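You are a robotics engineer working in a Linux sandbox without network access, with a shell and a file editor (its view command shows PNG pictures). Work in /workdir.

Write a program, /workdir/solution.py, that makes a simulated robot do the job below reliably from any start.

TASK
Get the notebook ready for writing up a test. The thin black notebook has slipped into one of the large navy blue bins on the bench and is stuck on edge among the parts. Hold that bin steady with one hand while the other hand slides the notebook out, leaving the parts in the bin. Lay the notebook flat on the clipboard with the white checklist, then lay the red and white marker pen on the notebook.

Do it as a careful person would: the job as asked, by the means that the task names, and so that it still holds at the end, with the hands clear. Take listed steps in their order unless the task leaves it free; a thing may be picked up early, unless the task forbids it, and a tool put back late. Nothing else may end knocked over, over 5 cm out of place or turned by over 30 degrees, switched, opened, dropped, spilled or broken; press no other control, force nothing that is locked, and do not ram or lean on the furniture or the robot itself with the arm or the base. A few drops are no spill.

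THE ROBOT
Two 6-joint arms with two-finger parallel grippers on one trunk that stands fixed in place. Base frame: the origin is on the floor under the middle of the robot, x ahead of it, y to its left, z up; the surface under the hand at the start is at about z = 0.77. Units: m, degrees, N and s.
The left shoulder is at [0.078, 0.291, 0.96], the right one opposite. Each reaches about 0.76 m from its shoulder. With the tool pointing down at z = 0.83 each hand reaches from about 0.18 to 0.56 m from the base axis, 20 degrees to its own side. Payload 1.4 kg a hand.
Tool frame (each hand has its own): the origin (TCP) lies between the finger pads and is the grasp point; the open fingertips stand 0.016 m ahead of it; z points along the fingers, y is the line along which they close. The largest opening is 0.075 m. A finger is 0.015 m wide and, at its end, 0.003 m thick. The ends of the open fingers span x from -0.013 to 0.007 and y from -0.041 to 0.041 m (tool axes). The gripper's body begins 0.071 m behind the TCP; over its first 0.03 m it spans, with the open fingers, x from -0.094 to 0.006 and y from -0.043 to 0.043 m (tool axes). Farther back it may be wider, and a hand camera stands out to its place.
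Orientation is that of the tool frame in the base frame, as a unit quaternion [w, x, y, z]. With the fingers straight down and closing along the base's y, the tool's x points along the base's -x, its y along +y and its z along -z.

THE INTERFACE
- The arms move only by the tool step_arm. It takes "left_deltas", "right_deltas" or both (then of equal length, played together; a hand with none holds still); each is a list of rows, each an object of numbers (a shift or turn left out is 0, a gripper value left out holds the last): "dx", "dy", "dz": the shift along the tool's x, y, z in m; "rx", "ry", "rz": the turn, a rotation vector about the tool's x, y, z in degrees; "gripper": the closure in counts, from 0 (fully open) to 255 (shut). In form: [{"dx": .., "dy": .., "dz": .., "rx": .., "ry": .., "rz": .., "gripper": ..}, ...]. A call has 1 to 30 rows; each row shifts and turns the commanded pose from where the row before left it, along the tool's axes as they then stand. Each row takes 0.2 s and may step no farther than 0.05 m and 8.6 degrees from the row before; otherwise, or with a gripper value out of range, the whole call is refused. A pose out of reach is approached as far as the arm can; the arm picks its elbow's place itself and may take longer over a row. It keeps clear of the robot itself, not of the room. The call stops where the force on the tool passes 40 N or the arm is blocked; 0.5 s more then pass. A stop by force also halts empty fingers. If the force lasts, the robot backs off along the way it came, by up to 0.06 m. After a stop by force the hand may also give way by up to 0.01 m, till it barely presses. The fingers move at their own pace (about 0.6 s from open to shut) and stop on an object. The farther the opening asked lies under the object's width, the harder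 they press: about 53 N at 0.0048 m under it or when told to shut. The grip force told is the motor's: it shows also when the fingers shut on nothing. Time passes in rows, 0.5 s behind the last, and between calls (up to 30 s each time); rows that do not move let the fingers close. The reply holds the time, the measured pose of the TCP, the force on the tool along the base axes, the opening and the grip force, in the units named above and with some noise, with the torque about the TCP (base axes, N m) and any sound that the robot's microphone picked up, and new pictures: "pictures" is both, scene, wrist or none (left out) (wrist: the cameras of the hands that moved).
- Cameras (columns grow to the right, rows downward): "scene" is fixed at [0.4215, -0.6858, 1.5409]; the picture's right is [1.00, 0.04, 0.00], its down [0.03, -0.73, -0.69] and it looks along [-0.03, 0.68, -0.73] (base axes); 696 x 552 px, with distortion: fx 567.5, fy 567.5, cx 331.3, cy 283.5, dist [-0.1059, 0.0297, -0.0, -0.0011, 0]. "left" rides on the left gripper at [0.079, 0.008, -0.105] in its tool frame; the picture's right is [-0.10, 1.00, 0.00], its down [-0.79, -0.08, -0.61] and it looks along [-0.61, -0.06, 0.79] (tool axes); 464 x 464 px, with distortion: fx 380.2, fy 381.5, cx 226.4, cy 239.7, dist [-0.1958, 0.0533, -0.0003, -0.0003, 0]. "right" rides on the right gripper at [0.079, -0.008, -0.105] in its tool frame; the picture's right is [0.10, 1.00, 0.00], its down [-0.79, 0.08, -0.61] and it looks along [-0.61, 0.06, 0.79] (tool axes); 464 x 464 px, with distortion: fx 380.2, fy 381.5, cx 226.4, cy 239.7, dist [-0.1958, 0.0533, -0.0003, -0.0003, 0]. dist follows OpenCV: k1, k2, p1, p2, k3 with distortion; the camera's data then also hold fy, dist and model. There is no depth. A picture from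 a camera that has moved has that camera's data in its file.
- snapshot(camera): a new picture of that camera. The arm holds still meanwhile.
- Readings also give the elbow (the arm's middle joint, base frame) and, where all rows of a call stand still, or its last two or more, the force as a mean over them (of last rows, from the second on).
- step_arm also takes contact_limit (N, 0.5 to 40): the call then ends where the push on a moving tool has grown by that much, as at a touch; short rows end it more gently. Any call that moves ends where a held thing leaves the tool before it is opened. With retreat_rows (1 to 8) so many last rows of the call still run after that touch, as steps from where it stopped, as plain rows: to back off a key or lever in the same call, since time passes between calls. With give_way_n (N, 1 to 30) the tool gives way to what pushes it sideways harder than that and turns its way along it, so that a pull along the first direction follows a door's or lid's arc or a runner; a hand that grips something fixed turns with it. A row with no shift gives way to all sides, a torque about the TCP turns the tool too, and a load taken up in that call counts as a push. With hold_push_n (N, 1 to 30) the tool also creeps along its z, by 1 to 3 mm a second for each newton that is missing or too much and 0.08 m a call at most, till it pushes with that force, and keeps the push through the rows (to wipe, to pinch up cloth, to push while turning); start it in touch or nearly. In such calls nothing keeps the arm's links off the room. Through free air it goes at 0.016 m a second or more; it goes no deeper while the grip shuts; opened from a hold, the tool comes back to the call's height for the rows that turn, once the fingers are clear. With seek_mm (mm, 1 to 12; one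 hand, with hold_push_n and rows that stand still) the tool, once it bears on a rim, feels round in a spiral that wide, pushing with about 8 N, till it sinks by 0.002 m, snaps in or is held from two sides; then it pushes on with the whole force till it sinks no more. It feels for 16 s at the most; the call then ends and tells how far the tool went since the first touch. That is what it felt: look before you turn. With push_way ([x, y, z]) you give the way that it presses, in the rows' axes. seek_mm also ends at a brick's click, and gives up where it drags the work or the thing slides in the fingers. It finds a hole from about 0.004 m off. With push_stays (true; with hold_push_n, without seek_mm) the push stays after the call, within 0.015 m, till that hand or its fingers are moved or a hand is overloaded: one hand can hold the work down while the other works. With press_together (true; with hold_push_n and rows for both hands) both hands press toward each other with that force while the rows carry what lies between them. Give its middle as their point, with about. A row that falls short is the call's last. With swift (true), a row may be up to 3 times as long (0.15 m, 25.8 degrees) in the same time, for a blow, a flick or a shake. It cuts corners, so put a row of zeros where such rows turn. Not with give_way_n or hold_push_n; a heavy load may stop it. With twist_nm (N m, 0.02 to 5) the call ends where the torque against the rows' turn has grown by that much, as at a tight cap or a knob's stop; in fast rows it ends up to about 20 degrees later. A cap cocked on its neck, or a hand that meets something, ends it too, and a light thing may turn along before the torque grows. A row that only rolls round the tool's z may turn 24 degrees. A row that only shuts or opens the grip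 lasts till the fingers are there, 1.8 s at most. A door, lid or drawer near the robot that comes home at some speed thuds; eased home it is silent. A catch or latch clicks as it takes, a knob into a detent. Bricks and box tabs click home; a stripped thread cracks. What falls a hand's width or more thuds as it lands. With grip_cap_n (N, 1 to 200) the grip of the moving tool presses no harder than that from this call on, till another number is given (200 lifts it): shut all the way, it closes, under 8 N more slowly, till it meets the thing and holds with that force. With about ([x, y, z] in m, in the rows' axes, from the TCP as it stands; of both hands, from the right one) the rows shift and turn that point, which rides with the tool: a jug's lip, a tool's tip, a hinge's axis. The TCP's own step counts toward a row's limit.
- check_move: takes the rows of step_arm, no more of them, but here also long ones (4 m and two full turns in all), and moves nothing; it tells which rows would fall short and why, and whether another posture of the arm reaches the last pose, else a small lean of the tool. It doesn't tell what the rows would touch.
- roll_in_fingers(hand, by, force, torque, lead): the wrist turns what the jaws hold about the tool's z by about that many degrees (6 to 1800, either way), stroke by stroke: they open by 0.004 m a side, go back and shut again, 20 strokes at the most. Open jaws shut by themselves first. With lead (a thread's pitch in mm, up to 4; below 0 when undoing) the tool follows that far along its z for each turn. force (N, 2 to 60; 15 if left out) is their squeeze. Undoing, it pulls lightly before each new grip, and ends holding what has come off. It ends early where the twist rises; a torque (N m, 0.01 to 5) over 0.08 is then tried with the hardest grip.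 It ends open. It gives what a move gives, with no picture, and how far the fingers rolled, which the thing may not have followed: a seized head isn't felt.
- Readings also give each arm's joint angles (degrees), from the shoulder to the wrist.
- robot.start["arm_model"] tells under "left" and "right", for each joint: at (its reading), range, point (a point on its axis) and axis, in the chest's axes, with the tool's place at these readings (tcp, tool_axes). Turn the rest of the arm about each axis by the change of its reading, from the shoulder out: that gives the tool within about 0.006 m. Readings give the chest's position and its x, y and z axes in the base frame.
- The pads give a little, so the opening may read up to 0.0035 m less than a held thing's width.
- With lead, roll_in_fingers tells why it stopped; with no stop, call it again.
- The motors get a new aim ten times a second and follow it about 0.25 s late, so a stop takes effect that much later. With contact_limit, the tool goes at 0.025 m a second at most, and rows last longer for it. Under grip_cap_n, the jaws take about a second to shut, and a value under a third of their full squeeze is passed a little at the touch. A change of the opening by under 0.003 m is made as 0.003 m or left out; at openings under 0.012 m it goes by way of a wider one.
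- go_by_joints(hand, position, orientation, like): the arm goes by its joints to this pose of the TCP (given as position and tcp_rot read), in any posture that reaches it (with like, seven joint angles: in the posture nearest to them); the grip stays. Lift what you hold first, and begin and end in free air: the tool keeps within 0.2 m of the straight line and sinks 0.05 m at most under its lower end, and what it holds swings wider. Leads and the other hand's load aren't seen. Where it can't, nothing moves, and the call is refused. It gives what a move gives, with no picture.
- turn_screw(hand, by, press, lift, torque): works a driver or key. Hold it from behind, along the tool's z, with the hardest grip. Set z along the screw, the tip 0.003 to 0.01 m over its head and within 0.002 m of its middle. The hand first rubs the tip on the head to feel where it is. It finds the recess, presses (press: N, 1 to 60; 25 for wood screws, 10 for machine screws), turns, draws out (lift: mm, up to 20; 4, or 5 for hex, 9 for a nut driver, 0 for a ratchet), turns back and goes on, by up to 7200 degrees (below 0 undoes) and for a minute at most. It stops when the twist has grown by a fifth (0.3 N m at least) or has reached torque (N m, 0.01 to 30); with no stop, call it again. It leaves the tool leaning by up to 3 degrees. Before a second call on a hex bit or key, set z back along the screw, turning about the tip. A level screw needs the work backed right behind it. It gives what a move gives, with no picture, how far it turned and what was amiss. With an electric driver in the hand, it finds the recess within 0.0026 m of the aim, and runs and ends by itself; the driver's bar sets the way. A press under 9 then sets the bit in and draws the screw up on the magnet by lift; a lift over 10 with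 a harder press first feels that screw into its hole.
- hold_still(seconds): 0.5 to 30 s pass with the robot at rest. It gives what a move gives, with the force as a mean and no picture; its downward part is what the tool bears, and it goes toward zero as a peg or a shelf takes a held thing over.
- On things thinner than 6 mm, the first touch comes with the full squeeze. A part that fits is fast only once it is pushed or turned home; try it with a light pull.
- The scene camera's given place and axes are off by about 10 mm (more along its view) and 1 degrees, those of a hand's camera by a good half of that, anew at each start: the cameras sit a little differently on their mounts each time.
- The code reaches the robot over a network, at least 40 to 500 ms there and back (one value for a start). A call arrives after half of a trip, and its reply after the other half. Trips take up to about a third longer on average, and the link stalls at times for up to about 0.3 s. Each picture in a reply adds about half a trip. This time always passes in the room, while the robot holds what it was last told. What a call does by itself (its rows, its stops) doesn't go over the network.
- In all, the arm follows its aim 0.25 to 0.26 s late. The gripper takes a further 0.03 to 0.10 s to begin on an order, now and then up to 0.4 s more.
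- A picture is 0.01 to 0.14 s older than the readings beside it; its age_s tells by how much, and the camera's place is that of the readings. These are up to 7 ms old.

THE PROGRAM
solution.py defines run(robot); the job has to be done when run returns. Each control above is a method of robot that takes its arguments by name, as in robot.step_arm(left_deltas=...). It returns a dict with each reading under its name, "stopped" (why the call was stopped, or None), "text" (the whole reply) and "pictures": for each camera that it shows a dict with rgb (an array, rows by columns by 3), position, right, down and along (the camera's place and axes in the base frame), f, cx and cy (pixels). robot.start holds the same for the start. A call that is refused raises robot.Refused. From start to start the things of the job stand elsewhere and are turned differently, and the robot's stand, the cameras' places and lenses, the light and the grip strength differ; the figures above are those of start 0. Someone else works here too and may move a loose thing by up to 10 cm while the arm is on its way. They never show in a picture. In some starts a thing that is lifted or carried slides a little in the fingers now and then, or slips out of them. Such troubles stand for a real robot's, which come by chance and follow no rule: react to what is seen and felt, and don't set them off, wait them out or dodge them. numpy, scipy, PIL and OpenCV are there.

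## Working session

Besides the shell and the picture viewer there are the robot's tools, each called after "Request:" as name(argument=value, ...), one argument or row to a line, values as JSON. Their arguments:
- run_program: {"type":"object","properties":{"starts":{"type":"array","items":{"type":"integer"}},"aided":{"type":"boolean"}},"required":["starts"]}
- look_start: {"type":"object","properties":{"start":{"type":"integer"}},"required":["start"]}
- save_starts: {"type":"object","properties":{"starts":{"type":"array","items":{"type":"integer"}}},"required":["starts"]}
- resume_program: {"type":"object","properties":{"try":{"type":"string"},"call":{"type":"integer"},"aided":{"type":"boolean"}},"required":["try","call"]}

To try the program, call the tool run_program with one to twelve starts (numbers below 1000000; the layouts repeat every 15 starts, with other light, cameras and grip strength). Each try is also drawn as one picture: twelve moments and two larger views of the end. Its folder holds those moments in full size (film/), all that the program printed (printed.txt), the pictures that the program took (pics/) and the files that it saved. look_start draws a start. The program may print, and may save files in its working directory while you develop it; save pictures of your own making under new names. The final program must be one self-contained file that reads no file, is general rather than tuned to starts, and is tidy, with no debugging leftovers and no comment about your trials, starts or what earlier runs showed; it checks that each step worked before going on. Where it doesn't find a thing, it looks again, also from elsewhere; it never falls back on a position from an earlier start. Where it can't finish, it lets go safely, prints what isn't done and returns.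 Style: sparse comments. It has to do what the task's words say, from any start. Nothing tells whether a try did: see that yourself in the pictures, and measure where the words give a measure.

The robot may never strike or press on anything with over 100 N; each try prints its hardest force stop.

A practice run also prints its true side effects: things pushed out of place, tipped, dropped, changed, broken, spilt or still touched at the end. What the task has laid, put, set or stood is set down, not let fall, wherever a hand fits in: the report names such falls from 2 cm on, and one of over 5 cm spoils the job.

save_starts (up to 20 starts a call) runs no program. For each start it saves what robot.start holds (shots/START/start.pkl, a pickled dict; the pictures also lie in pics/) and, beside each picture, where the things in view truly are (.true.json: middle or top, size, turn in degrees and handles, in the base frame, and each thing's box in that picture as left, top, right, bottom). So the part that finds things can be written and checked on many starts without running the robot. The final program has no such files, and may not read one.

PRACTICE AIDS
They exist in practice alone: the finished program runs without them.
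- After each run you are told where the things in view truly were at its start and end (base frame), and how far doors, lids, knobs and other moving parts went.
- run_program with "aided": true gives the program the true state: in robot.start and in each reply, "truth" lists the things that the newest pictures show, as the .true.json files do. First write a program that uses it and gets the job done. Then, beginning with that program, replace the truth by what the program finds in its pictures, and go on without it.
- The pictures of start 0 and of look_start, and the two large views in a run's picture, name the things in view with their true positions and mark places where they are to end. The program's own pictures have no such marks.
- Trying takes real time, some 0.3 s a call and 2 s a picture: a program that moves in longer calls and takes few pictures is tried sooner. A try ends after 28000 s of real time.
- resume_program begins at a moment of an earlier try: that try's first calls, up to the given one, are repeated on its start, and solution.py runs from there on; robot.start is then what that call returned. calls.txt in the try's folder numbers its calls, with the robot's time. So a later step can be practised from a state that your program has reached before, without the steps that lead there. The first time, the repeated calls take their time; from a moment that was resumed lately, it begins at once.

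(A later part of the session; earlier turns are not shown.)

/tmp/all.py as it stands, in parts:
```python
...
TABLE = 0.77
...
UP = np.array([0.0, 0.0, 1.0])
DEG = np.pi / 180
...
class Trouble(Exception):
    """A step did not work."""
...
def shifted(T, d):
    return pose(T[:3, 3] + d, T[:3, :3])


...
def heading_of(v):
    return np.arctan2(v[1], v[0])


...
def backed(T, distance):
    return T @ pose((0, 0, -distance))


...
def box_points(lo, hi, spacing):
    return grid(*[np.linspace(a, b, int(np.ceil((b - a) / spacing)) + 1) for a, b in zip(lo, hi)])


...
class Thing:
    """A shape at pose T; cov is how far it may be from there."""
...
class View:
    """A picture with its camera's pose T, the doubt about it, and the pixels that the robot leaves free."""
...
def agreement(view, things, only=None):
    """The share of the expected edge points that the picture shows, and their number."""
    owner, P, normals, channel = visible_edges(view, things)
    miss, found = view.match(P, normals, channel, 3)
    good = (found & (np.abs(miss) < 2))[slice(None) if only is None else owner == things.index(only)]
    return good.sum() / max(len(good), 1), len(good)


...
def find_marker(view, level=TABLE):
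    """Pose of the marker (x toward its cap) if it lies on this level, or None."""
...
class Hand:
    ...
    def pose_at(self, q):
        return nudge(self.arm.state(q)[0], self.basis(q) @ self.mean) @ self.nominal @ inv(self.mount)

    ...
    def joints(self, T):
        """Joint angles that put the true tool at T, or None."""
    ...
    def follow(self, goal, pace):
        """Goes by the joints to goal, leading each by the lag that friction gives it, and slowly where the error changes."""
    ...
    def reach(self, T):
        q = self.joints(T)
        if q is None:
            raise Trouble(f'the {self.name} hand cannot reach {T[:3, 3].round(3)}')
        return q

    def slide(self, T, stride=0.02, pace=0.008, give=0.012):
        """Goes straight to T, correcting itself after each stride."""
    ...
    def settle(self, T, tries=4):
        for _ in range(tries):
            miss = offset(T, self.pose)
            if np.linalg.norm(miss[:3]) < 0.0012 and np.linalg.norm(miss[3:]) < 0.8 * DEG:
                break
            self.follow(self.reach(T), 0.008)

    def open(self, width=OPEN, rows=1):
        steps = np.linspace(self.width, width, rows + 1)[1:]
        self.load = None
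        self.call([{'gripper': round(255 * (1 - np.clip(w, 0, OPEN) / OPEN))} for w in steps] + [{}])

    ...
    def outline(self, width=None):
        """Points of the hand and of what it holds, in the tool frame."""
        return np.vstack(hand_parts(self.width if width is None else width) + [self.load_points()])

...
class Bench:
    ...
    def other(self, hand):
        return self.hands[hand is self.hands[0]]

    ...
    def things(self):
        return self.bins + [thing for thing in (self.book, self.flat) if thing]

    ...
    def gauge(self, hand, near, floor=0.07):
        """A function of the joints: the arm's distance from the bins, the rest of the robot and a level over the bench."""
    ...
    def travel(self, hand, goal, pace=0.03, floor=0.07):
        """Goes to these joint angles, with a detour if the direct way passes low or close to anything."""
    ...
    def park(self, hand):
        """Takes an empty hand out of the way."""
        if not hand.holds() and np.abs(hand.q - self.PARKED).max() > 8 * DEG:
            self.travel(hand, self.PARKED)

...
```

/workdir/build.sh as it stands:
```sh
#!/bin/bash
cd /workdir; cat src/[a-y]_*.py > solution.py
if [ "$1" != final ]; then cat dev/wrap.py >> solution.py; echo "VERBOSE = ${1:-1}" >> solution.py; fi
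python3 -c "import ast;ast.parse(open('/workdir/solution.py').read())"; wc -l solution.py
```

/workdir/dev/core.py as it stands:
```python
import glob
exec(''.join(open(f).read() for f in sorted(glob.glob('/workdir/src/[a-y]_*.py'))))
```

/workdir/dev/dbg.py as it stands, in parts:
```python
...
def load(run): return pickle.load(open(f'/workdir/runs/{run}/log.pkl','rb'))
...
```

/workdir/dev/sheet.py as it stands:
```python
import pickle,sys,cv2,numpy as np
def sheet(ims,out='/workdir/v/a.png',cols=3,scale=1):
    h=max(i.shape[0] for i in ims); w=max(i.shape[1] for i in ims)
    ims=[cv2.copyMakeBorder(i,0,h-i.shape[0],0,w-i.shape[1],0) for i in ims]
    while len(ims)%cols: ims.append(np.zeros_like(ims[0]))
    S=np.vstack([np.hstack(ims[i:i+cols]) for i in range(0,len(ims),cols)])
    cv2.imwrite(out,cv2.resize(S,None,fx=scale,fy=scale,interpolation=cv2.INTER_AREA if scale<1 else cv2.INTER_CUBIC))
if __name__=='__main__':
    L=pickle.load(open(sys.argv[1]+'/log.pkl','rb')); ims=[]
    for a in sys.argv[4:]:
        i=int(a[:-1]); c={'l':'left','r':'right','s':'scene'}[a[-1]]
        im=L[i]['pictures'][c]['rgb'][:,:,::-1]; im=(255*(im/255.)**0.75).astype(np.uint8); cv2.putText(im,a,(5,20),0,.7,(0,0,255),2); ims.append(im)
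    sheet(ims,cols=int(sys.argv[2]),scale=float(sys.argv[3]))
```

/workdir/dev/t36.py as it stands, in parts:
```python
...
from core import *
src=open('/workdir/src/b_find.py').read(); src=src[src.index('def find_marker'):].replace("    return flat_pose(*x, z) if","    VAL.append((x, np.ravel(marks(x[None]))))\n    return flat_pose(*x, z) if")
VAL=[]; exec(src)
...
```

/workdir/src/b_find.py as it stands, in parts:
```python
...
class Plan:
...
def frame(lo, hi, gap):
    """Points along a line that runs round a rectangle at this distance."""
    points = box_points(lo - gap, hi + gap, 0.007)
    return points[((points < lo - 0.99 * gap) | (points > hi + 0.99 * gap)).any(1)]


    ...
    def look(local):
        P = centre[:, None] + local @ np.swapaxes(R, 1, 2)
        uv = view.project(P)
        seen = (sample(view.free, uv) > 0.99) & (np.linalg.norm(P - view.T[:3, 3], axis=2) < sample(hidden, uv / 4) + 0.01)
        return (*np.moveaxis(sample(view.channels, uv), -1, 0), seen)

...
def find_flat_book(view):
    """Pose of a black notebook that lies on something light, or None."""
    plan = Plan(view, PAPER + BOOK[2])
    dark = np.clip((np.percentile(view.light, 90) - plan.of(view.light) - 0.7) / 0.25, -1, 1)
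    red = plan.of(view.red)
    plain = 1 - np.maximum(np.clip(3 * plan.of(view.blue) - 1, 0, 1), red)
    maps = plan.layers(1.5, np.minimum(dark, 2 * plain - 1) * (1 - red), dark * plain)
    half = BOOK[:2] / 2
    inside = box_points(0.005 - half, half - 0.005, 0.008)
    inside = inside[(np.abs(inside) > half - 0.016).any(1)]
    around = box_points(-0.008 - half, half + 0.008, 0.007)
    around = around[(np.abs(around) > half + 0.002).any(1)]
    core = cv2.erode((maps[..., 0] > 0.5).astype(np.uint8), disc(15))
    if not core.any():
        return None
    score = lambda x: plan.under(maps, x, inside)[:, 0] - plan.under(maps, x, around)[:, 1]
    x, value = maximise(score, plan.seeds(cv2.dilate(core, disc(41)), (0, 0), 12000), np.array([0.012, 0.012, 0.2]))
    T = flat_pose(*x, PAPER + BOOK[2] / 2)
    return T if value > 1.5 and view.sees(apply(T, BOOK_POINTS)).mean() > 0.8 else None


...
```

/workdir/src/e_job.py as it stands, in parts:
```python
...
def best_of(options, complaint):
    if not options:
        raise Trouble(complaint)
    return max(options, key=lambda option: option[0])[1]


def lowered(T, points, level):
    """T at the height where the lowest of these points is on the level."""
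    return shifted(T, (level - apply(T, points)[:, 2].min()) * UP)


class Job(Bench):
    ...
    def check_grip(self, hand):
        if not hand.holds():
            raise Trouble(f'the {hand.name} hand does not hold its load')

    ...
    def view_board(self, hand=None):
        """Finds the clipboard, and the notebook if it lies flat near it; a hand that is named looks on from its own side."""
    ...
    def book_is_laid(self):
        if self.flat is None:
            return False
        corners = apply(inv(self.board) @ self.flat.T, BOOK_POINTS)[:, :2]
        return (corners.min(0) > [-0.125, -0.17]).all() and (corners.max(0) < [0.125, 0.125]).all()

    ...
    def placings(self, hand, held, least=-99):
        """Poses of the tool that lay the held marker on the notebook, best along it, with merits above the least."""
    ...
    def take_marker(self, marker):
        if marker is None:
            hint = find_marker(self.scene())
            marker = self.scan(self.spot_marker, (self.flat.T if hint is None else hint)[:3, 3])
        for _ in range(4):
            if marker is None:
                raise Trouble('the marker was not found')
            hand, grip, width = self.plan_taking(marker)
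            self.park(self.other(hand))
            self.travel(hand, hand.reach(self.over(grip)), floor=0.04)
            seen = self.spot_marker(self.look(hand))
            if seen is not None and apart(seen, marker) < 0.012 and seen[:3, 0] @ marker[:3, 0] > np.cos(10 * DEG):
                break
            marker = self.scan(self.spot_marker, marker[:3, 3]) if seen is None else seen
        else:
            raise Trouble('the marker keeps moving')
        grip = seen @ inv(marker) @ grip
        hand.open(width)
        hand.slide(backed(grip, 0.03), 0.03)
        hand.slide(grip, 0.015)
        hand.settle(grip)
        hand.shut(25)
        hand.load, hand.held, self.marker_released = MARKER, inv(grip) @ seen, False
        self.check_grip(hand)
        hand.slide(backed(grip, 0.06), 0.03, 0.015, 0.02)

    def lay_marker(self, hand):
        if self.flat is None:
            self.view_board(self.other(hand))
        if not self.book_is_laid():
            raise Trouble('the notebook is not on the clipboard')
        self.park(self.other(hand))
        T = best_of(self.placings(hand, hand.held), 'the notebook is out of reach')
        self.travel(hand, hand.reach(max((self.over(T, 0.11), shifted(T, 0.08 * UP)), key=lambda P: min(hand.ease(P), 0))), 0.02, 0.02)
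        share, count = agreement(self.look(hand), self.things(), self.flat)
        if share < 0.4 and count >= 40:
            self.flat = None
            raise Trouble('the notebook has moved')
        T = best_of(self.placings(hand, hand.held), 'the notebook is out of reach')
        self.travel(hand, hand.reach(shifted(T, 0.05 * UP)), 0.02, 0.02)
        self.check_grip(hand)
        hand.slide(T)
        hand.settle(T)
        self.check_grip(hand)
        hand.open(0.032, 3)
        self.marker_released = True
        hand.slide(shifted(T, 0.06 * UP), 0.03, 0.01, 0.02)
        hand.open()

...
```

```bash
cd /workdir; cat dev/calls.py; cat dev/mix.py; cat dev/tr.py; cat dev/t50.py; ls runs/022_start89 | head; ls runs/022_start89/film
```

```text
from dbg import *
L=load(sys.argv[1])
for i in range(int(sys.argv[2]),min(len(L),int(sys.argv[3])+1)):
    r=L[i]; kw=r.get('kw',{}); h='left' if 'left_deltas' in kw else 'right' if 'right_deltas' in kw else None
    if h: print(i,h[0],'/'.join(r['stack'])[-34:],len(kw[h+'_deltas']),np.round(r[h+'_position'],3),'F',np.round(r[h+'_contact_force']).astype(int),'w',r[h+'_grip_width'],np.round(r[h+'_joint angles']).astype(int)[[0,1,3,4,5,6]],r['stopped'] or '')
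    else: print(i,r['call'],kw.get('camera',''))
"""mix.py cols scale run:idx,idx run:idx ..."""
from dbg import *
ims=[]
for a in sys.argv[3:]:
    run,idx=a.split(':'); L=load(run); K={k['i']:k for k in pickle.load(open(f'/workdir/runs/{run}/looks.pkl','rb'))}
    for i in map(int,idx.split(',')):
        if i in K:
            k=K[i]; v=M.View(L[i]['pictures'][k['hand']]); v.T=k['T']; v.free=k['free'].astype(np.float32)
            ims.append(overlay(v,[M.Thing(M.BOOK_SHAPE if b else M.BIN_SHAPE,T,None) for b,T in k['things']],f"{run[4:]} {i}{k['hand'][0]} {k['sure']}"))
        else:
            for c,p in L[i]['pictures'].items(): ims.append(cv2.resize(overlay(M.View(p),[],f'{run[4:]} {i}{c[0]}'),(464,464*p['rgb'].shape[0]//p['rgb'].shape[1])))
sheet(ims,cols=int(sys.argv[1]),scale=float(sys.argv[2]))
"""tr.py run [n]: the calls before each trouble"""
from dbg import *
import subprocess
L=load(sys.argv[1]); n=int(sys.argv[2]) if len(sys.argv)>2 else 6
for i in range(1,len(L)):
    if L[i]['stack'][:1]==['clear'] and L[i-1].get('stack',[''])[:1]!=['clear'] and any(r['stack'][0]!='clear' for r in L[i:]):
        print(subprocess.run(['python3','calls.py',sys.argv[1],str(i-n),str(i)],capture_output=True,text=True).stdout)
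from dbg import *
import glob,os
for d in sorted(glob.glob('/workdir/runs/01[0-9]_*')+glob.glob('/workdir/runs/02*')):
    if not os.path.exists(d+'/log.pkl'): continue
    run=os.path.basename(d); L=load(run); out=[]; held={}
    for i,r in enumerate(L):
        kw=r.get('kw',{}); 
        for h in ('left','right'):
            if h+'_grip_width' not in r: continue
            w=r[h+'_grip_width']
            rows=kw.get(h+'_deltas')
            if rows and 'gripper' in rows[0]:
                if h in held: out.append(f"[{held[h][0]:.3f} {r['time_s']-held[h][1]:.0f}s]") if held[h][0]<.014 else None
                held.pop(h,None)
                if rows[0]['gripper']==255 and w>.008: held[h]=(w,r['time_s'])
            elif h in held and abs(w-held[h][0])>.001:
                out.append(f"{i}:{held[h][0]:.3f}->{w} at {r['time_s']-held[h][1]:.0f}s z{r[h+'_position'][2]:.2f}")
                if w<.003: held.pop(h)
    if any('->' in o for o in out): print(run,*out)
calls.txt
film
film.png
log.pkl
looks.pkl
pics
printed.txt
solution.py
00_0s.png
01_29s.png
02_77s.png
03_118s.png
04_172s.png
05_230s.png
06_334s.png
07_453s.png
08_561s.png
09_632s.png
10_707s.png
11_806s.png
```

View /workdir/runs/022_start89/film.png

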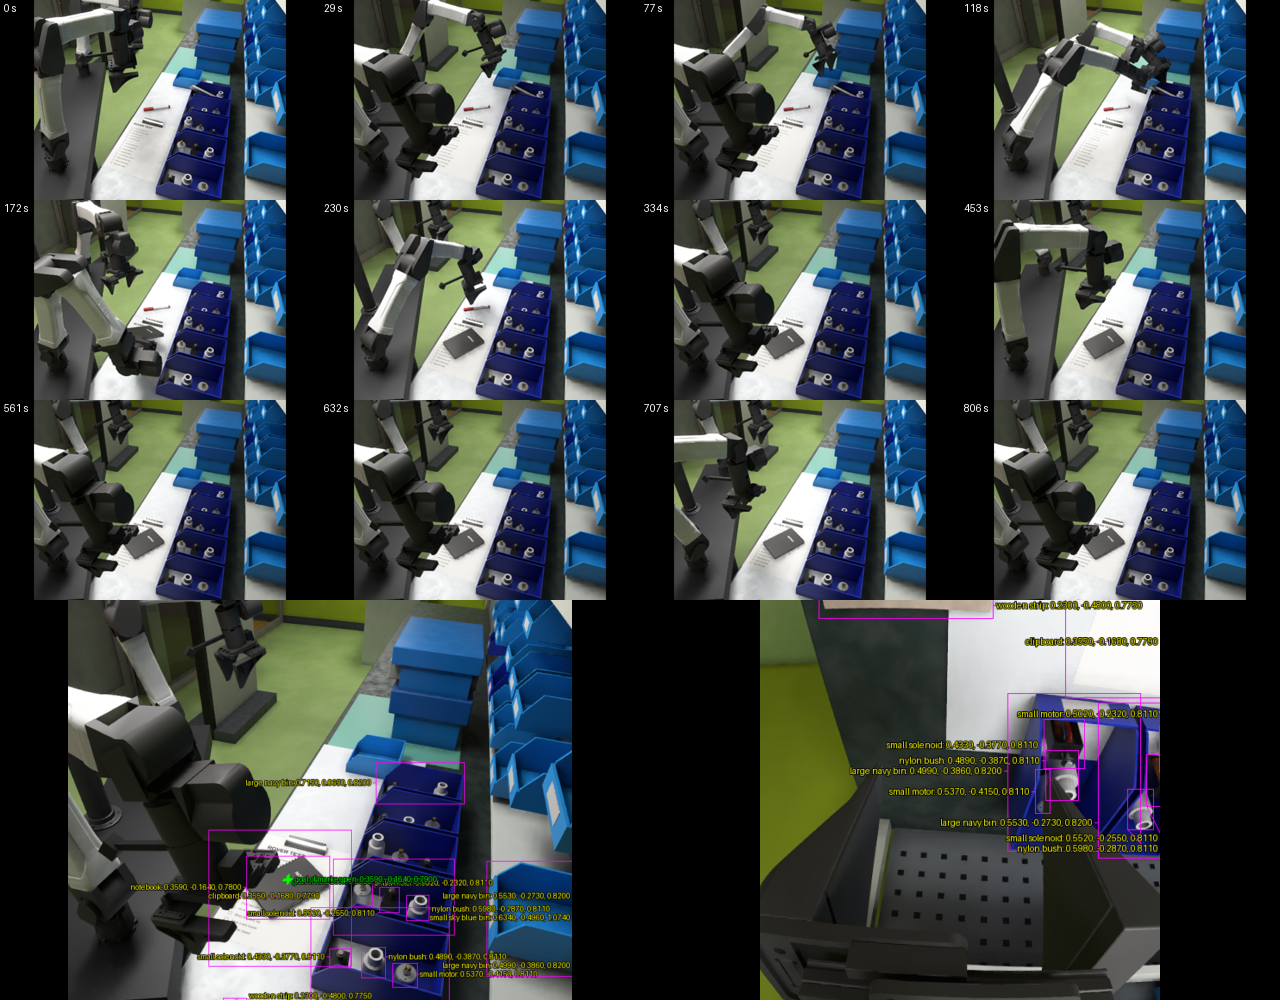

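```bash
cd /workdir/dev; python3 t50.py; echo 89; python3 calls.py 022_start89 129 134;  python3 calls.py 022_start89 158 164; echo 82; python3 calls.py 022_start82 140 146; echo 83; python3 tr.py 022_start83 5; echo 86; python3 tr.py 022_start86 5; echo 87; python3 tr.py 022_start87 5
```

```text
010_start3 46:0.013->0.0 at 8s z0.97
018_start59 73:0.013->0.0149 at 7s z0.92 [0.013 69s] 196:0.016->0.0 at 2s z0.82
019_start59 [0.013 65s] 137:0.016->0.0 at 3s z0.84 172:0.016->0.0 at 6s z0.90
019_start64 75:0.013->0.0168 at 7s z0.95 [0.013 86s] 181:0.016->0.0 at 9s z0.93
021_start77 61:0.013->0.0137 at 1s z0.89 [0.013 62s]
022_start82 [0.013 55s] 145:0.016->0.0 at 6s z0.87
022_start86 [0.013 62s] 191:0.015->0.0 at 14s z0.83
022_start89 [0.013 62s] 133:0.016->0.0 at 1s z0.81 163:0.016->0.0 at 6s z0.91
89
129 r take_marker/settle/follow 1 [0.454 0.05  0.79 ] F [-2 -1 -1] w 0.0498 [ 42  64  49  54 100  36] 
130 r take_marker/settle/follow 1 [0.454 0.05  0.788] F [ 5  5 -2] w 0.0498 [ 42  64  50  53 100  36] 
131 r take_marker/settle/follow 1 [0.456 0.053 0.794] F [ 5  4 -1] w 0.0498 [ 42  64  49  53 100  36] 
132 r take_marker/shut 3 [0.458 0.053 0.794] F [0 0 0] w 0.0157 [ 42  64  49  53 100  36] 
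133 r take_marker/slide/follow 2 [0.444 0.048 0.815] F [ 0  0 -1] w 0.0 [ 42  60  51  56 100  37] stopped in row 2 (right hand): the held thing left the tool; the commanded pose is now the measured one
134 l clear/withdraw/open 2 [0.251 0.409 1.01 ] F [0 0 1] w 0.075 [-30 -15 110  70  90   0] 
158 r take_marker/settle/follow 1 [0.445 0.047 0.789] F [ 1  1 -2] w 0.0498 [ 42  61  56  50 100  37] 
159 r take_marker/settle/follow 1 [0.445 0.047 0.789] F [ 3  3 -2] w 0.0498 [ 42  61  56  50 100  37] 
160 r take_marker/shut 3 [0.444 0.046 0.791] F [4 3 0] w 0.0157 [ 42  60  57  50 100  36] 
161 r take_marker/slide/follow 2 [0.436 0.045 0.82 ] F [6 4 0] w 0.0157 [ 43  56  58  52 100  37] 
162 r take_marker/slide/follow 2 [0.421 0.045 0.842] F [ 5  4 -2] w 0.0157 [ 44  53  58  57 100  38] 
163 r lay_marker/travel/follow 14 [ 0.371 -0.124  0.913] F [ 0  1 -1] w 0.0 [ 29  15 102  47  91   9] stopped in row 10 (right hand): the held thing left the tool; the commanded pose is now the measured one
164 l clear/withdraw/open 2 [0.251 0.409 1.01 ] F [0 0 0] w 0.075 [-30 -15 110  70  90   0] 
82
140 l take_marker/settle/follow 1 [0.462 0.177 0.79 ] F [ 4 -3 -2] w 0.0497 [ 33  52  85  50 119 -74] 
141 l take_marker/shut 3 [0.463 0.179 0.79 ] F [ 1 -1  1] w 0.0162 [ 33  52  85  50 119 -75] 
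142 l take_marker/slide/follow 2 [0.458 0.168 0.806] F [-1  1 -3] w 0.0162 [ 34  51  83  54 119 -73] 
143 l take_marker/slide/follow 2 [0.455 0.16  0.825] F [ 0  0 -2] w 0.0162 [ 36  49  82  58 118 -72] 
144 l take_marker/slide/follow 2 [0.45  0.15  0.842] F [ 1  0 -2] w 0.0162 [ 37  47  80  62 118 -71] 
145 l lay_marker/travel/follow 18 [ 0.439 -0.014  0.868] F [0 0 0] w 0.0 [ 53  54  60  66 118 -86] stopped in row 9 (left hand): the held thing left the tool; the commanded pose is now the measured one
146 r clear/withdraw/open 2 [ 0.25  -0.41   1.008] F [0 0 0] w 0.0748 [-30 -16 111  70  90   0] 
83
153 r take_marker/slide/follow 4 [0.404 0.056 0.824] F [-6 -6  0] w 0.05 [45 60 49 64 96 36] 
154 r take_marker/slide/follow 2 [0.402 0.054 0.813] F [-6 -5  1] w 0.05 [45 61 50 62 96 36] 
155 r take_marker/slide/follow 2 [0.405 0.056 0.804] F [-1 -2  1] w 0.05 [45 62 51 61 96 36] 
156 r take_marker/slide/follow 2 [0.408 0.055 0.792] F [-5 -5  1] w 0.05 [44 63 51 59 96 36] 
157 r take_marker/shut 3 [0.409 0.055 0.792] F [0 0 1] w 0.0 [44 63 51 59 96 36] 
158 l clear/withdraw/open 2 [0.25  0.409 1.01 ] F [2 1 1] w 0.0745 [-30 -16 110  70  90   0] 

86
150 l take_marker/slide/follow 2 [0.436 0.149 0.806] F [-4  1  2] w 0.05 [ 12  34 105  38  80 104] 
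151 l take_marker/slide/follow 2 [0.436 0.146 0.79 ] F [-5  2  1] w 0.05 [ 12  36 105  36  80 104] 
152 l take_marker/settle/follow 1 [0.439 0.145 0.792] F [ 3  0 -2] w 0.05 [ 12  36 104  36  80 104] 
153 l take_marker/settle/follow 1 [0.438 0.145 0.792] F [ 5 -1 -2] w 0.05 [ 12  36 104  36  80 104] 
154 l take_marker/shut 3 [0.438 0.144 0.792] F [2 0 0] w 0.0 [ 12  36 104  36  80 104] 
155 r clear/withdraw/open 2 [ 0.246 -0.412  1.013] F [ 0 -1  0] w 0.0747 [-31 -16 110  70  90  -1] 

187 r lay_marker/look/picture 5 [ 0.32  -0.194  0.918] F [3 2 0] w 0.015 [ 21   2 116  50  86  -7] 
188 snapshot right
189 r lay_marker/travel/follow 4 [ 0.357 -0.172  0.86 ] F [-6 -4  0] w 0.015 [ 22  15 114  38  86  -6] 
190 r lay_marker/slide/follow 3 [ 0.359 -0.17   0.844] F [0 0 1] w 0.015 [ 22  18 116  35  87  -5] 
191 r lay_marker/slide/follow 3 [ 0.359 -0.171  0.827] F [1 0 2] w 0.0 [ 22  20 117  31  86  -6] stopped in row 3 (right hand): the held thing left the tool; the commanded pose is now the measured one
192 l clear/withdraw/open 2 [0.249 0.41  1.012] F [1 0 0] w 0.075 [-30 -15 110  70  90   0] 

87
129 l take_marker/settle/follow 1 [0.517 0.075 0.792] F [ 3 -1  1] w 0.0504 [26 64 48 58 96 26] 
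130 l take_marker/settle/follow 1 [0.517 0.075 0.792] F [12 -7 -1] w 0.0504 [26 64 49 57 96 26] 
131 l take_marker/settle/follow 1 [0.518 0.075 0.795] F [-6  3 -1] w 0.0504 [26 64 48 58 96 26] 
132 l take_marker/settle/follow 1 [0.52  0.074 0.797] F [ 5 -2  1] w 0.0504 [26 64 48 58 96 26] 
133 l take_marker/shut 3 [0.518 0.074 0.792] F [ 3 -2 -1] w 0.0 [26 64 48 58 96 26] 
134 r clear/withdraw/open 2 [ 0.251 -0.413  1.012] F [1 0 1] w 0.0748 [-30 -15 109  70  90   0] 
```

```bash
cd /workdir/dev; cat dbg.py; python3 - <<'E'
from dbg import *
for run in ['022_start83','022_start86','022_start87','022_start89','022_start82','019_start59','019_start64']:
    L=load(run); K=pickle.load(open(f'/workdir/runs/{run}/looks.pkl','rb'))
    print(run)
    for k in K:
        if k['stack'][0] in('take_marker','view_board') and k['i']>90 and k['i']<240:
            v=M.View(L[k['i']]['pictures'][k['hand']]); v.T=k['T']; v.free=k['free'].astype(np.float32)
            m=M.find_marker(v)
            print('  ',k['i'],k['hand'][0],'/'.join(k['stack'][:2]),k['sure'],None if m is None else (m[:2,3].round(3),round(M.heading_of(m[:,0])/M.DEG)))
E
```

```text
import pickle,cv2,numpy as np,sys,json
from sheet import sheet
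import core as M
np.set_printoptions(precision=4,suppress=True,linewidth=170)
def load(run): return pickle.load(open(f'/workdir/runs/{run}/log.pkl','rb'))
def overlay(view,things,txt='',k=1):
    im=(255*(np.clip(view.rgb[:,:,::-1],0,255)/255.)**0.75).astype(np.uint8); im=np.ascontiguousarray(im)
    im[view.free<.5]=im[view.free<.5]//2+np.uint8([0,40,40])
    im=cv2.resize(im,None,fx=k,fy=k,interpolation=cv2.INTER_CUBIC)
    if things:
      o,P,n,bn=M.visible_edges(view,things); uv=view.project(P)
      if len(P):
        miss,found=view.match(P,n,bn,3)
        for p,m,f in zip(uv,miss,found): cv2.circle(im,tuple((((p+.5)*k-.5)*16).astype(int)),20,(0,255,0) if f and abs(m)<2 else (0,0,255),-1,cv2.LINE_AA,4)
    cv2.putText(im,txt,(5,20),0,.6,(0,0,255),2); return im
class Replay:
    def __init__(s,L): s.L=L; s.start=L[0]; s.i=0
    def snapshot(s,camera): return s.L[s.i]
class End(Exception): pass
class Tape:
    """returns the logged replies in order"""
    Refused=RuntimeError
    def __init__(s,L,stop=None): s.L=L; s.start=L[0]; s.i=0; s.stop=stop or len(L)-1
    def __getattr__(s,name):
        def f(**kw):
            if s.i>=s.stop: raise End
            s.i+=1; assert s.L[s.i]['call']==name,(s.i,name,s.L[s.i]['call']); return s.L[s.i]
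        return f
def replay(run,stop=None):
    """the run's own program up to a call, then turned into the current classes"""
    src=open(f'/workdir/runs/{run}/solution.py').read().split('# dev logging')[0]; ns={}; exec(src,ns); ns['print']=lambda *a,**k:None
    j=ns['Job'](Tape(load(run),stop))
    try: j.work()
    except (End,ns['Trouble']) as e: print('ended',repr(e),j.robot.i)
    j.__class__=M.Job
    for h in j.hands: h.__class__=M.Hand; h.arm.__class__=M.Arm
    for t in j.things(): t.__class__=M.Thing; t.shape=M.BIN_SHAPE if t.shape is ns['BIN_SHAPE'] else M.BOOK_SHAPE
    return j
022_start83
   122 r view_board/peer True None
   127 l take_marker/scan True None
   131 r take_marker/scan True None
   135 l take_marker/scan True None
   139 r take_marker/scan True None
   142 r take_marker/scan True None
   146 l take_marker/scan True (array([0.395, 0.056]), 7)
   150 r take_marker/look True (array([0.398, 0.057]), 8)
   167 r view_board/peer True None
   172 l take_marker/scan True (array([0.469, 0.113]), 10)
   175 l take_marker/look True (array([0.468, 0.113]), 10)
   205 r view_board/peer True (array([ 0.359, -0.177]), 52)
022_start86
   122 r view_board/peer True None
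   127 l take_marker/scan True None
   131 r take_marker/scan True None
   135 l take_marker/scan True None
   139 r take_marker/scan True None
   143 l take_marker/scan True (array([0.436, 0.14 ]), 89)
   146 l take_marker/look False (array([0.437, 0.142]), 91)
   164 r view_board/peer True None
   169 r take_marker/scan True (array([0.424, 0.055]), 91)
   172 r take_marker/look False (array([0.419, 0.064]), 91)
   202 r view_board/peer True (array([ 0.364, -0.185]), 27)
   205 r take_marker/look True (array([ 0.363, -0.178]), 28)
   228 r view_board/peer True (array([ 0.368, -0.18 ]), 28)
022_start87
   114 r view_board/peer True None
   119 l take_marker/scan True (array([0.522, 0.072]), 5)
   122 l take_marker/look True (array([0.523, 0.072]), 4)
   144 r view_board/peer True None
   149 l take_marker/scan True (array([0.526, 0.169]), 7)
   152 l take_marker/look True (array([0.526, 0.169]), 7)
   180 r view_board/peer True (array([ 0.374, -0.175]), -149)
022_start89
   113 r view_board/peer True None
   118 r take_marker/scan True (array([0.455, 0.054]), -176)
   121 r take_marker/look True (array([0.459, 0.055]), -175)
   143 r view_board/peer True None
   148 r take_marker/scan True (array([0.445, 0.05 ]), -176)
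   151 r take_marker/look True (array([0.449, 0.051]), -175)
   170 r view_board/peer True None
   175 r take_marker/scan True None
   178 r take_marker/scan True None
   181 r take_marker/scan True None
   185 l take_marker/scan True None
   188 l take_marker/scan True None
   192 r take_marker/scan True None
   195 r take_marker/scan True None
   199 l take_marker/scan True None
   202 l take_marker/scan True None
   208 r view_board/peer True None
   213 r take_marker/scan True None
   216 r take_marker/scan True None
   219 r take_marker/scan True None
   223 l take_marker/scan True None
   226 l take_marker/scan True None
   231 r take_marker/scan True None
   234 r take_marker/scan True None
   238 l take_marker/scan True None
022_start82
   118 r view_board/peer True None
   123 r take_marker/scan True None
   126 r take_marker/scan True None
   130 l take_marker/scan True (array([0.476, 0.185]), -112)
   133 l take_marker/look False (array([0.471, 0.184]), -110)
   155 r view_board/peer True None
   160 r take_marker/scan True None
   163 r take_marker/scan True (array([0.445, 0.049]), -141)
   166 r take_marker/look True (array([0.45 , 0.054]), -141)
   191 r view_board/peer True (array([ 0.362, -0.171]), -157)
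019_start59
   124 r view_board/peer True (array([0.452, 0.04 ]), -177)
   127 r take_marker/look True (array([0.456, 0.043]), -175)
   148 r view_board/peer True None
   153 l take_marker/scan True (array([0.456, 0.049]), -172)
   157 r take_marker/look True (array([0.464, 0.049]), -172)
   179 r view_board/peer True (array([0.497, 0.011]), -171)
   182 r take_marker/look True (array([0.5  , 0.013]), -171)
   212 r view_board/peer True (array([ 0.359, -0.185]), -154)
019_start64
   139 r view_board/peer True None
   144 r take_marker/scan True None
   147 r take_marker/scan True None
   150 r take_marker/scan True None
   154 l take_marker/scan True None
   157 l take_marker/scan True None
   162 r take_marker/scan True None
   165 r take_marker/scan True (array([0.415, 0.112]), 22)
   168 r take_marker/look True (array([0.417, 0.114]), 23)
   188 r view_board/peer True (array([ 0.391, -0.094]), -6)
   191 r take_marker/look True (array([ 0.392, -0.094]), -5)
   220 r view_board/peer True (array([ 0.351, -0.196]), 37)
```

```bash
cd /workdir; ls dev/core.py -l; head -5 dev/core.py; python3 - <<'E'
import pickle,numpy as np
s=pickle.load(open('runs/022_start89/log.pkl','rb'))[0]
print(np.array(s['arm_model']['right']['range']))
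E
cd dev; python3 calls.py 010_start3 38 48; cat ../runs/010_start3/printed.txt | tail -20 | cut -c1-200
```

```text
-rw-r--r-- 1 agent agent 96 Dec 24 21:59 dev/core.py
import glob
exec(''.join(open(f).read() for f in sorted(glob.glob('/workdir/src/[a-y]_*.py'))))
[[-148.  173.]
 [ -88.  118.]
 [   0.    0.]
 [   2.  175.]
 [ -88.   88.]
 [   2.  178.]
 [-118.  118.]]
38 r _book/pinch_book/slide/follow/call 2 [0.61  0.089 0.904] F [-10  -5   0] w 0.0343 [31 60 49 22 86 76] 
39 r _book/pinch_book/slide/follow/call 2 [0.62  0.094 0.893] F [-11  -6   0] w 0.0343 [31 65 41 25 86 76] 
40 r take_out_book/pinch_book/shut/call 3 [0.62  0.094 0.895] F [-5 -3 -1] w 0.0125 [31 66 40 26 86 76] 
41 r rk/take_out_book/slide/follow/call 2 [0.611 0.092 0.899] F [13  8 -1] w 0.0125 [31 62 46 24 86 76] 
42 r rk/take_out_book/slide/follow/call 3 [0.598 0.09  0.913] F [11  6  0] w 0.0125 [32 57 53 22 87 77] 
43 r rk/take_out_book/slide/follow/call 2 [0.587 0.087 0.919] F [ 9  6 -1] w 0.0125 [32 53 57 21 87 77] 
44 r rk/take_out_book/slide/follow/call 3 [0.576 0.087 0.932] F [8 5 0] w 0.0125 [32 50 61 21 88 77] 
45 r rk/take_out_book/slide/follow/call 3 [0.565 0.084 0.942] F [10  6  0] w 0.0125 [33 46 65 21 88 77] 
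46 r rk/take_out_book/slide/follow/call 3 [0.559 0.085 0.967] F [ 0 -2 -1] w 0.0 [33 43 67 20 88 78] stopped in row 3 (right hand): the held thing left the tool; the commanded pose is now the measured one
# 46 ['take_out_book', 'slide', 'follow', 'call'] stopped in row 3 (right hand): the held thing left the tool; the commanded pose is now the measured one []
Not done: the right arm was stopped: stopped in row 3 (right hand): the held thing left the tool; the commanded pose is now the measured one
calls 47 time 72.5
```

```bash
cd /workdir; python3 - <<'E'
p='src/b_find.py'
s=open(p).read()
s=s.replace("""    around = box_points(-0.008 - half, half + 0.008, 0.007)
    around = around[(np.abs(around) > half + 0.002).any(1)]
""","""    around = frame(-half, half, 0.008)
""")
open(p,'w').write(s)
p='src/e_job.py'
s=open(p).read()
old=s[s.index("        hand.slide(backed(grip, 0.06), 0.03, 0.015, 0.02)"):s.index("        hand.settle(T)\n        self.check_grip(hand)\n        hand.open(0.032, 3)")]
new='''        hand.slide(backed(grip, 0.04), 0.03, 0.015, 0.02)

    def carry(self, hand, T):
        """Takes the load to above T, just over the bench where the way is clear, since a pen that falls far rolls away."""
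        def low(P):
            return hand.joints(lowered(P, hand.outline(), TABLE + 0.04))

        goal = hand.reach(T)
        gap, n = self.gauge(hand, goal, 0), int(np.abs(goal - hand.q).max() / (15 * DEG)) + 1
        path = [low(hand.pose_at(q)) for q in np.linspace(hand.q, goal, n + 1)[1:]]
        if any(q is None or gap(q) < min(gap(hand.q), gap(goal), 0.015) - 0.003 for q in path):
            return self.travel(hand, hand.reach(shifted(T, 0.06 * UP)), 0.02, 0.02)
        for q in path:
            hand.follow(q, 0.012)

    def lay_marker(self, hand):
        if self.flat is None:
            self.view_board(self.other(hand))
        if not self.book_is_laid():
            raise Trouble('the notebook is not on the clipboard')
        self.park(self.other(hand))
        self.carry(hand, best_of(self.placings(hand, hand.held), 'the notebook is out of reach'))
        share, count = agreement(self.look(hand), self.things(), self.flat)
        if share < 0.4 and count >= 25:
            self.flat = None
            raise Trouble('the notebook has moved')
        T = best_of(self.placings(hand, hand.held), 'the notebook is out of reach')
        self.carry(hand, T)
        self.check_grip(hand)
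        hand.slide(T)
'''
s=s.replace(old,new)
open(p,'w').write(s)
E
./build.sh 0; cd dev; cat > t60.py <<'E'
from dbg import *
import glob,os,re
for run in sys.argv[1:]:
    L=load(run); K=pickle.load(open(f'/workdir/runs/{run}/looks.pkl','rb'))
    z=[r[h+'_position'][2] for r in L if r.get('stack',[''])[0]=='lay_marker' for h in('left','right') if h+'_deltas' in r.get('kw',{}) and r[h+'_grip_width']<.02]
    print(run[4:],'trav' if any(r.get('stack',[''])[:3]==['lay_marker','carry','travel'] for r in L) else '',np.round(np.array(z)*1000).astype(int))
    for k in K:
        if k['stack'][0]=='lay_marker':
            v=M.View(L[k['i']]['pictures'][k['hand']]); v.T=k['T']; v.free=k['free'].astype(np.float32)
            th=[M.Thing(M.BOOK_SHAPE if b else M.BIN_SHAPE,T,None) for b,T in k['things']]
            print('    ',k['i'],k['hand'][0],k['sure'],np.round(k['agree'],2),np.round(M.agreement(v,th,th[-1]),2),(k['d'][:3]*1e3).round())
E
```

```text
1494 solution.py
```

Request:
run_program(
  starts=[3,59,64,82,86,89],
)

```text
start 3: the program ran to its end; ended at 293 s after 165 calls; force stops 0; side effects: none; picture: runs/023_start3/film.png
truly, at the start (base frame, m): large navy bin middle [0.714, 0.065, 0.82], turned -116.0 degrees; notebook middle [0.687, 0.088, 0.836], turned -98.0 degrees; clipboard middle [0.355, -0.168, 0.779], turned -26.0 degrees; marker pen middle [0.464, 0.191, 0.779], turned 29.0 degrees; small solenoid middle [0.433, -0.377, 0.811], turned -116.0 degrees; small motor middle [0.502, -0.232, 0.811], turned -116.0 degrees; nylon bush middle [0.489, -0.387, 0.811], turned -116.0 degrees; large navy bin middle [0.499, -0.386, 0.82], turned -116.0 degrees; small solenoid middle [0.552, -0.255, 0.811], turned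 -116.0 degrees; large navy bin middle [0.553, -0.273, 0.82], turned -116.0 degrees; small motor middle [0.537, -0.415, 0.811], turned -116.0 degrees; nylon bush middle [0.598, -0.287, 0.811], turned -116.0 degrees; nylon bush middle [0.56, -0.111, 0.811], turned -116.0 degrees; small motor middle [0.6, -0.155, 0.811], turned -116.0 degrees; large navy bin middle [0.606, -0.16, 0.82], turned -116.0 degrees; wooden strip middle [0.23, -0.48, 0.775], turned -115.0 degrees
truly, at the end (base frame, m): large navy bin middle [0.714, 0.065, 0.82], turned -116.0 degrees; notebook middle [0.359, -0.167, 0.78], turned -66.0 degrees; clipboard middle [0.355, -0.168, 0.779], turned -25.0 degrees; marker pen middle [0.359, -0.168, 0.796], turned -171.0 degrees; wooden strip middle [0.23, -0.48, 0.775], turned -115.0 degrees; small solenoid middle [0.433, -0.377, 0.811], turned -116.0 degrees; nylon bush middle [0.489, -0.387, 0.811], turned -116.0 degrees; large navy bin middle [0.499, -0.386, 0.82], turned -116.0 degrees; small motor middle [0.537, -0.415, 0.811], turned -116.0 degrees; small motor middle [0.502, -0.232, 0.811], turned -116.0 degrees; small solenoid middle [0.552, -0.255, 0.811], turned -116.0 degrees; large navy bin middle [0.553, -0.273, 0.82], turned -116.0 degrees; small sky blue bin middle [0.634, -0.496, 1.074], turned -116.0 degrees; nylon bush middle [0.598, -0.287, 0.811], turned -116.0 degrees
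truly, parts that move: top workshop drawer slides from 0 (shut) to 400 (open) mm: 0 at the start, 0 to 0 on the way, 0 at the end
Done.
calls 166 time 292.7

start 59: the program ran to its end; ended at 403 s after 209 calls; force stops 0; side effects: none; picture: runs/023_start59/film.png
truly, at the start (base frame, m): large navy bin middle [0.714, 0.065, 0.82], turned -116.0 degrees; notebook middle [0.687, 0.088, 0.836], turned -98.0 degrees; clipboard middle [0.355, -0.168, 0.779], turned -26.0 degrees; marker pen middle [0.442, 0.056, 0.779], turned -174.0 degrees; small motor middle [0.502, -0.233, 0.811], turned -116.0 degrees; nylon bush middle [0.56, -0.111, 0.811], turned -116.0 degrees; small solenoid middle [0.433, -0.377, 0.811], turned -116.0 degrees; small solenoid middle [0.552, -0.255, 0.811], turned -116.0 degrees; small solenoid middle [0.595, -0.038, 0.811], turned -116.0 degrees; small motor middle [0.6, -0.155, 0.811], turned -116.0 degrees; large navy bin middle [0.552, -0.273, 0.82], turned -116.0 degrees; large navy bin middle [0.606, -0.161, 0.82], turned -116.0 degrees; nylon bush middle [0.489, -0.387, 0.811], turned -116.0 degrees; small motor middle [0.654, 0.084, 0.811], turned -116.0 degrees; large navy bin middle [0.498, -0.386, 0.82], turned -116.0 degrees
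truly, at the end (base frame, m): large navy bin middle [0.715, 0.064, 0.82], turned -116.0 degrees; notebook middle [0.355, -0.172, 0.78], turned -60.0 degrees; clipboard middle [0.355, -0.168, 0.779], turned -26.0 degrees; marker pen middle [0.345, -0.18, 0.796], turned -150.0 degrees; wooden strip middle [0.23, -0.48, 0.775], turned -116.0 degrees; small solenoid middle [0.433, -0.377, 0.811], turned -116.0 degrees; nylon bush middle [0.489, -0.387, 0.811], turned -116.0 degrees; large navy bin middle [0.498, -0.386, 0.82], turned -116.0 degrees; small motor middle [0.537, -0.415, 0.811], turned -116.0 degrees; small motor middle [0.502, -0.233, 0.811], turned -116.0 degrees; large navy bin middle [0.552, -0.273, 0.82], turned -116.0 degrees; small solenoid middle [0.552, -0.255, 0.811], turned -116.0 degrees; nylon bush middle [0.598, -0.287, 0.811], turned -116.0 degrees
truly, parts that move: top workshop drawer slides from 0 (shut) to 400 (open) mm: 0 at the start, 0 to 0 on the way, 0 at the end
Trouble: the notebook has slid in the fingers
# 151 take_marker/slide/follow []
Trouble: the right arm was stopped: stopped in row 2 (right hand): the held thing left the tool; the commanded pose is now the measured one
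# 152 clear/withdraw/open []
Trouble: the left arm was stopped: stopped in row 1 (right hand): the held thing left the tool; the commanded pose is now the measured one
Done.
calls 210 time 403.2

start 64: the program ran to its end; ended at 346 s after 189 calls; force stops 0; side effects: none; picture: runs/023_start64/film.png
truly, at the start (base frame, m): large navy bin middle [0.714, 0.065, 0.82], turned -116.0 degrees; notebook middle [0.687, 0.088, 0.836], turned -98.0 degrees; clipboard middle [0.355, -0.168, 0.779], turned -26.0 degrees; marker pen middle [0.424, 0.115, 0.779], turned 20.0 degrees; small motor middle [0.502, -0.233, 0.811], turned -116.0 degrees; nylon bush middle [0.56, -0.111, 0.811], turned -116.0 degrees; small solenoid middle [0.433, -0.377, 0.811], turned -116.0 degrees; small solenoid middle [0.595, -0.038, 0.811], turned -116.0 degrees; small motor middle [0.6, -0.155, 0.811], turned -116.0 degrees; large navy bin middle [0.552, -0.273, 0.82], turned -116.0 degrees; large navy bin middle [0.606, -0.161, 0.82], turned -116.0 degrees; nylon bush middle [0.489, -0.387, 0.811], turned -116.0 degrees; small motor middle [0.654, 0.084, 0.811], turned -116.0 degrees; nylon bush middle [0.645, -0.062, 0.811], turned -116.0 degrees; large navy bin middle [0.498, -0.386, 0.82], turned -116.0 degrees
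truly, at the end (base frame, m): large navy bin middle [0.715, 0.065, 0.82], turned -116.0 degrees; notebook middle [0.359, -0.167, 0.78], turned -60.0 degrees; clipboard middle [0.355, -0.168, 0.779], turned -26.0 degrees; marker pen middle [0.359, -0.169, 0.796], turned -150.0 degrees; wooden strip middle [0.23, -0.48, 0.775], turned -116.0 degrees; small solenoid middle [0.433, -0.377, 0.811], turned -116.0 degrees; nylon bush middle [0.489, -0.387, 0.811], turned -116.0 degrees; large navy bin middle [0.498, -0.386, 0.82], turned -116.0 degrees; small motor middle [0.537, -0.415, 0.811], turned -116.0 degrees; small motor middle [0.502, -0.233, 0.811], turned -116.0 degrees; small solenoid middle [0.552, -0.255, 0.811], turned -116.0 degrees; large navy bin middle [0.552, -0.273, 0.82], turned -116.0 degrees; small sky blue bin middle [0.634, -0.496, 1.074], turned -116.0 degrees; nylon bush middle [0.598, -0.287, 0.811], turned -116.0 degrees
truly, parts that move: top workshop drawer slides from 0 (shut) to 400 (open) mm: 0 at the start, 0 to 0 on the way, 0 at the end
Done.
calls 190 time 346.0

start 82: the program ran to its end; ended at 298 s after 170 calls; force stops 0; side effects: none; picture: runs/023_start82/film.png
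truly, at the start (base frame, m): large navy bin middle [0.714, 0.065, 0.82], turned -116.0 degrees; notebook middle [0.687, 0.088, 0.836], turned -98.0 degrees; clipboard middle [0.355, -0.168, 0.779], turned -26.0 degrees; marker pen middle [0.463, 0.183, 0.779], turned -108.0 degrees; small motor middle [0.502, -0.233, 0.811], turned -116.0 degrees; nylon bush middle [0.56, -0.111, 0.811], turned -116.0 degrees; small solenoid middle [0.595, -0.038, 0.811], turned -116.0 degrees; small solenoid middle [0.552, -0.255, 0.811], turned -116.0 degrees; small motor middle [0.6, -0.155, 0.811], turned -116.0 degrees; small solenoid middle [0.433, -0.377, 0.811], turned -116.0 degrees; small motor middle [0.654, 0.084, 0.811], turned -116.0 degrees; large navy bin middle [0.552, -0.273, 0.82], turned -116.0 degrees; large navy bin middle [0.606, -0.161, 0.82], turned -116.0 degrees; nylon bush middle [0.645, -0.062, 0.811], turned -116.0 degrees; nylon bush middle [0.489, -0.387, 0.811], turned -116.0 degrees
truly, at the end (base frame, m): large navy bin middle [0.714, 0.065, 0.82], turned -115.0 degrees; notebook middle [0.357, -0.167, 0.78], turned -72.0 degrees; clipboard middle [0.355, -0.168, 0.779], turned -26.0 degrees; marker pen middle [0.358, -0.168, 0.796], turned -177.0 degrees; wooden strip middle [0.23, -0.48, 0.775], turned -116.0 degrees; small solenoid middle [0.433, -0.377, 0.811], turned -116.0 degrees; nylon bush middle [0.489, -0.387, 0.811], turned -116.0 degrees; large navy bin middle [0.498, -0.386, 0.82], turned -116.0 degrees; small motor middle [0.537, -0.415, 0.811], turned -116.0 degrees; small motor middle [0.502, -0.233, 0.811], turned -116.0 degrees; small solenoid middle [0.552, -0.255, 0.811], turned -116.0 degrees; large navy bin middle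 [0.552, -0.273, 0.82], turned -116.0 degrees; small sky blue bin middle [0.634, -0.496, 1.074], turned -116.0 degrees; nylon bush middle [0.598, -0.287, 0.811], turned -116.0 degrees
truly, parts that move: top workshop drawer slides from 0 (shut) to 400 (open) mm: 0 at the start, 0 to 0 on the way, 0 at the end
Done.
calls 171 time 297.5

start 86: the program ran to its end; ended at 375 s after 199 calls; force stops 0; side effects: none; picture: runs/023_start86/film.png
truly, at the start (base frame, m): large navy bin middle [0.714, 0.065, 0.82], turned -116.0 degrees; notebook middle [0.687, 0.088, 0.836], turned -98.0 degrees; clipboard middle [0.355, -0.168, 0.779], turned -26.0 degrees; marker pen middle [0.436, 0.143, 0.779], turned 89.0 degrees; small motor middle [0.502, -0.233, 0.811], turned -116.0 degrees; nylon bush middle [0.56, -0.111, 0.811], turned -116.0 degrees; small solenoid middle [0.595, -0.038, 0.811], turned -116.0 degrees; small solenoid middle [0.552, -0.255, 0.811], turned -116.0 degrees; small motor middle [0.6, -0.155, 0.811], turned -116.0 degrees; small solenoid middle [0.433, -0.377, 0.811], turned -116.0 degrees; large navy bin middle [0.552, -0.273, 0.82], turned -116.0 degrees; large navy bin middle [0.606, -0.161, 0.82], turned -116.0 degrees; small motor middle [0.654, 0.084, 0.811], turned -116.0 degrees; nylon bush middle [0.645, -0.062, 0.811], turned -116.0 degrees; nylon bush middle [0.489, -0.387, 0.811], turned -116.0 degrees; nylon bush middle [0.598, -0.287, 0.811], turned -116.0 degrees
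truly, at the end (base frame, m): large navy bin middle [0.714, 0.064, 0.82], turned -116.0 degrees; notebook middle [0.353, -0.177, 0.78], turned -62.0 degrees; clipboard middle [0.355, -0.168, 0.779], turned -26.0 degrees; marker pen middle [0.354, -0.182, 0.796], turned 27.0 degrees; wooden strip middle [0.23, -0.48, 0.775], turned -116.0 degrees; small solenoid middle [0.433, -0.377, 0.811], turned -116.0 degrees; nylon bush middle [0.489, -0.387, 0.811], turned -116.0 degrees; large navy bin middle [0.498, -0.386, 0.82], turned -116.0 degrees; small motor middle [0.537, -0.415, 0.811], turned -116.0 degrees; small motor middle [0.502, -0.233, 0.811], turned -116.0 degrees; small solenoid middle [0.552, -0.255, 0.811], turned -116.0 degrees; large navy bin middle [0.552, -0.273, 0.82], turned -116.0 degrees; small sky blue bin middle [0.634, -0.496, 1.074], turned -116.0 degrees; nylon bush middle [0.598, -0.287, 0.811], turned -116.0 degrees
truly, parts that move: top workshop drawer slides from 0 (shut) to 400 (open) mm: 0 at the start, 0 to 0 on the way, 0 at the end
Trouble: the notebook has slid in the fingers
Done.
calls 200 time 375.3

start 89: the program ran to its end; ended at 280 s after 154 calls; force stops 0; side effects: none; picture: runs/023_start89/film.png
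truly, at the start (base frame, m): large navy bin middle [0.714, 0.065, 0.82], turned -116.0 degrees; notebook middle [0.687, 0.088, 0.836], turned -98.0 degrees; clipboard middle [0.355, -0.168, 0.779], turned -26.0 degrees; marker pen middle [0.442, 0.056, 0.779], turned -174.0 degrees; small motor middle [0.502, -0.232, 0.811], turned -116.0 degrees; nylon bush middle [0.56, -0.111, 0.811], turned -116.0 degrees; small solenoid middle [0.595, -0.038, 0.811], turned -116.0 degrees; small solenoid middle [0.552, -0.255, 0.811], turned -116.0 degrees; small solenoid middle [0.433, -0.377, 0.811], turned -116.0 degrees; small motor middle [0.6, -0.155, 0.811], turned -116.0 degrees; large navy bin middle [0.553, -0.273, 0.82], turned -116.0 degrees; large navy bin middle [0.606, -0.16, 0.82], turned -116.0 degrees; small motor middle [0.654, 0.084, 0.811], turned -116.0 degrees; nylon bush middle [0.645, -0.062, 0.811], turned -116.0 degrees; nylon bush middle [0.489, -0.387, 0.811], turned -116.0 degrees
truly, at the end (base frame, m): large navy bin middle [0.713, 0.064, 0.82], turned -115.0 degrees; notebook middle [0.357, -0.163, 0.78], turned -61.0 degrees; clipboard middle [0.355, -0.168, 0.779], turned -25.0 degrees; marker pen middle [0.348, -0.17, 0.796], turned -151.0 degrees; wooden strip middle [0.23, -0.48, 0.775], turned -115.0 degrees; small solenoid middle [0.433, -0.377, 0.811], turned -116.0 degrees; nylon bush middle [0.489, -0.387, 0.811], turned -116.0 degrees; large navy bin middle [0.499, -0.386, 0.82], turned -116.0 degrees; small motor middle [0.537, -0.415, 0.811], turned -116.0 degrees; small motor middle [0.502, -0.232, 0.811], turned -116.0 degrees; small solenoid middle [0.552, -0.255, 0.811], turned -116.0 degrees; large navy bin middle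 [0.553, -0.273, 0.82], turned -116.0 degrees; small sky blue bin middle [0.634, -0.496, 1.074], turned -116.0 degrees; nylon bush middle [0.598, -0.287, 0.811], turned -116.0 degrees
truly, parts that move: top workshop drawer slides from 0 (shut) to 400 (open) mm: 0 at the start, 0 to 0 on the way, 0 at the end
Done.
calls 155 time 279.6
```

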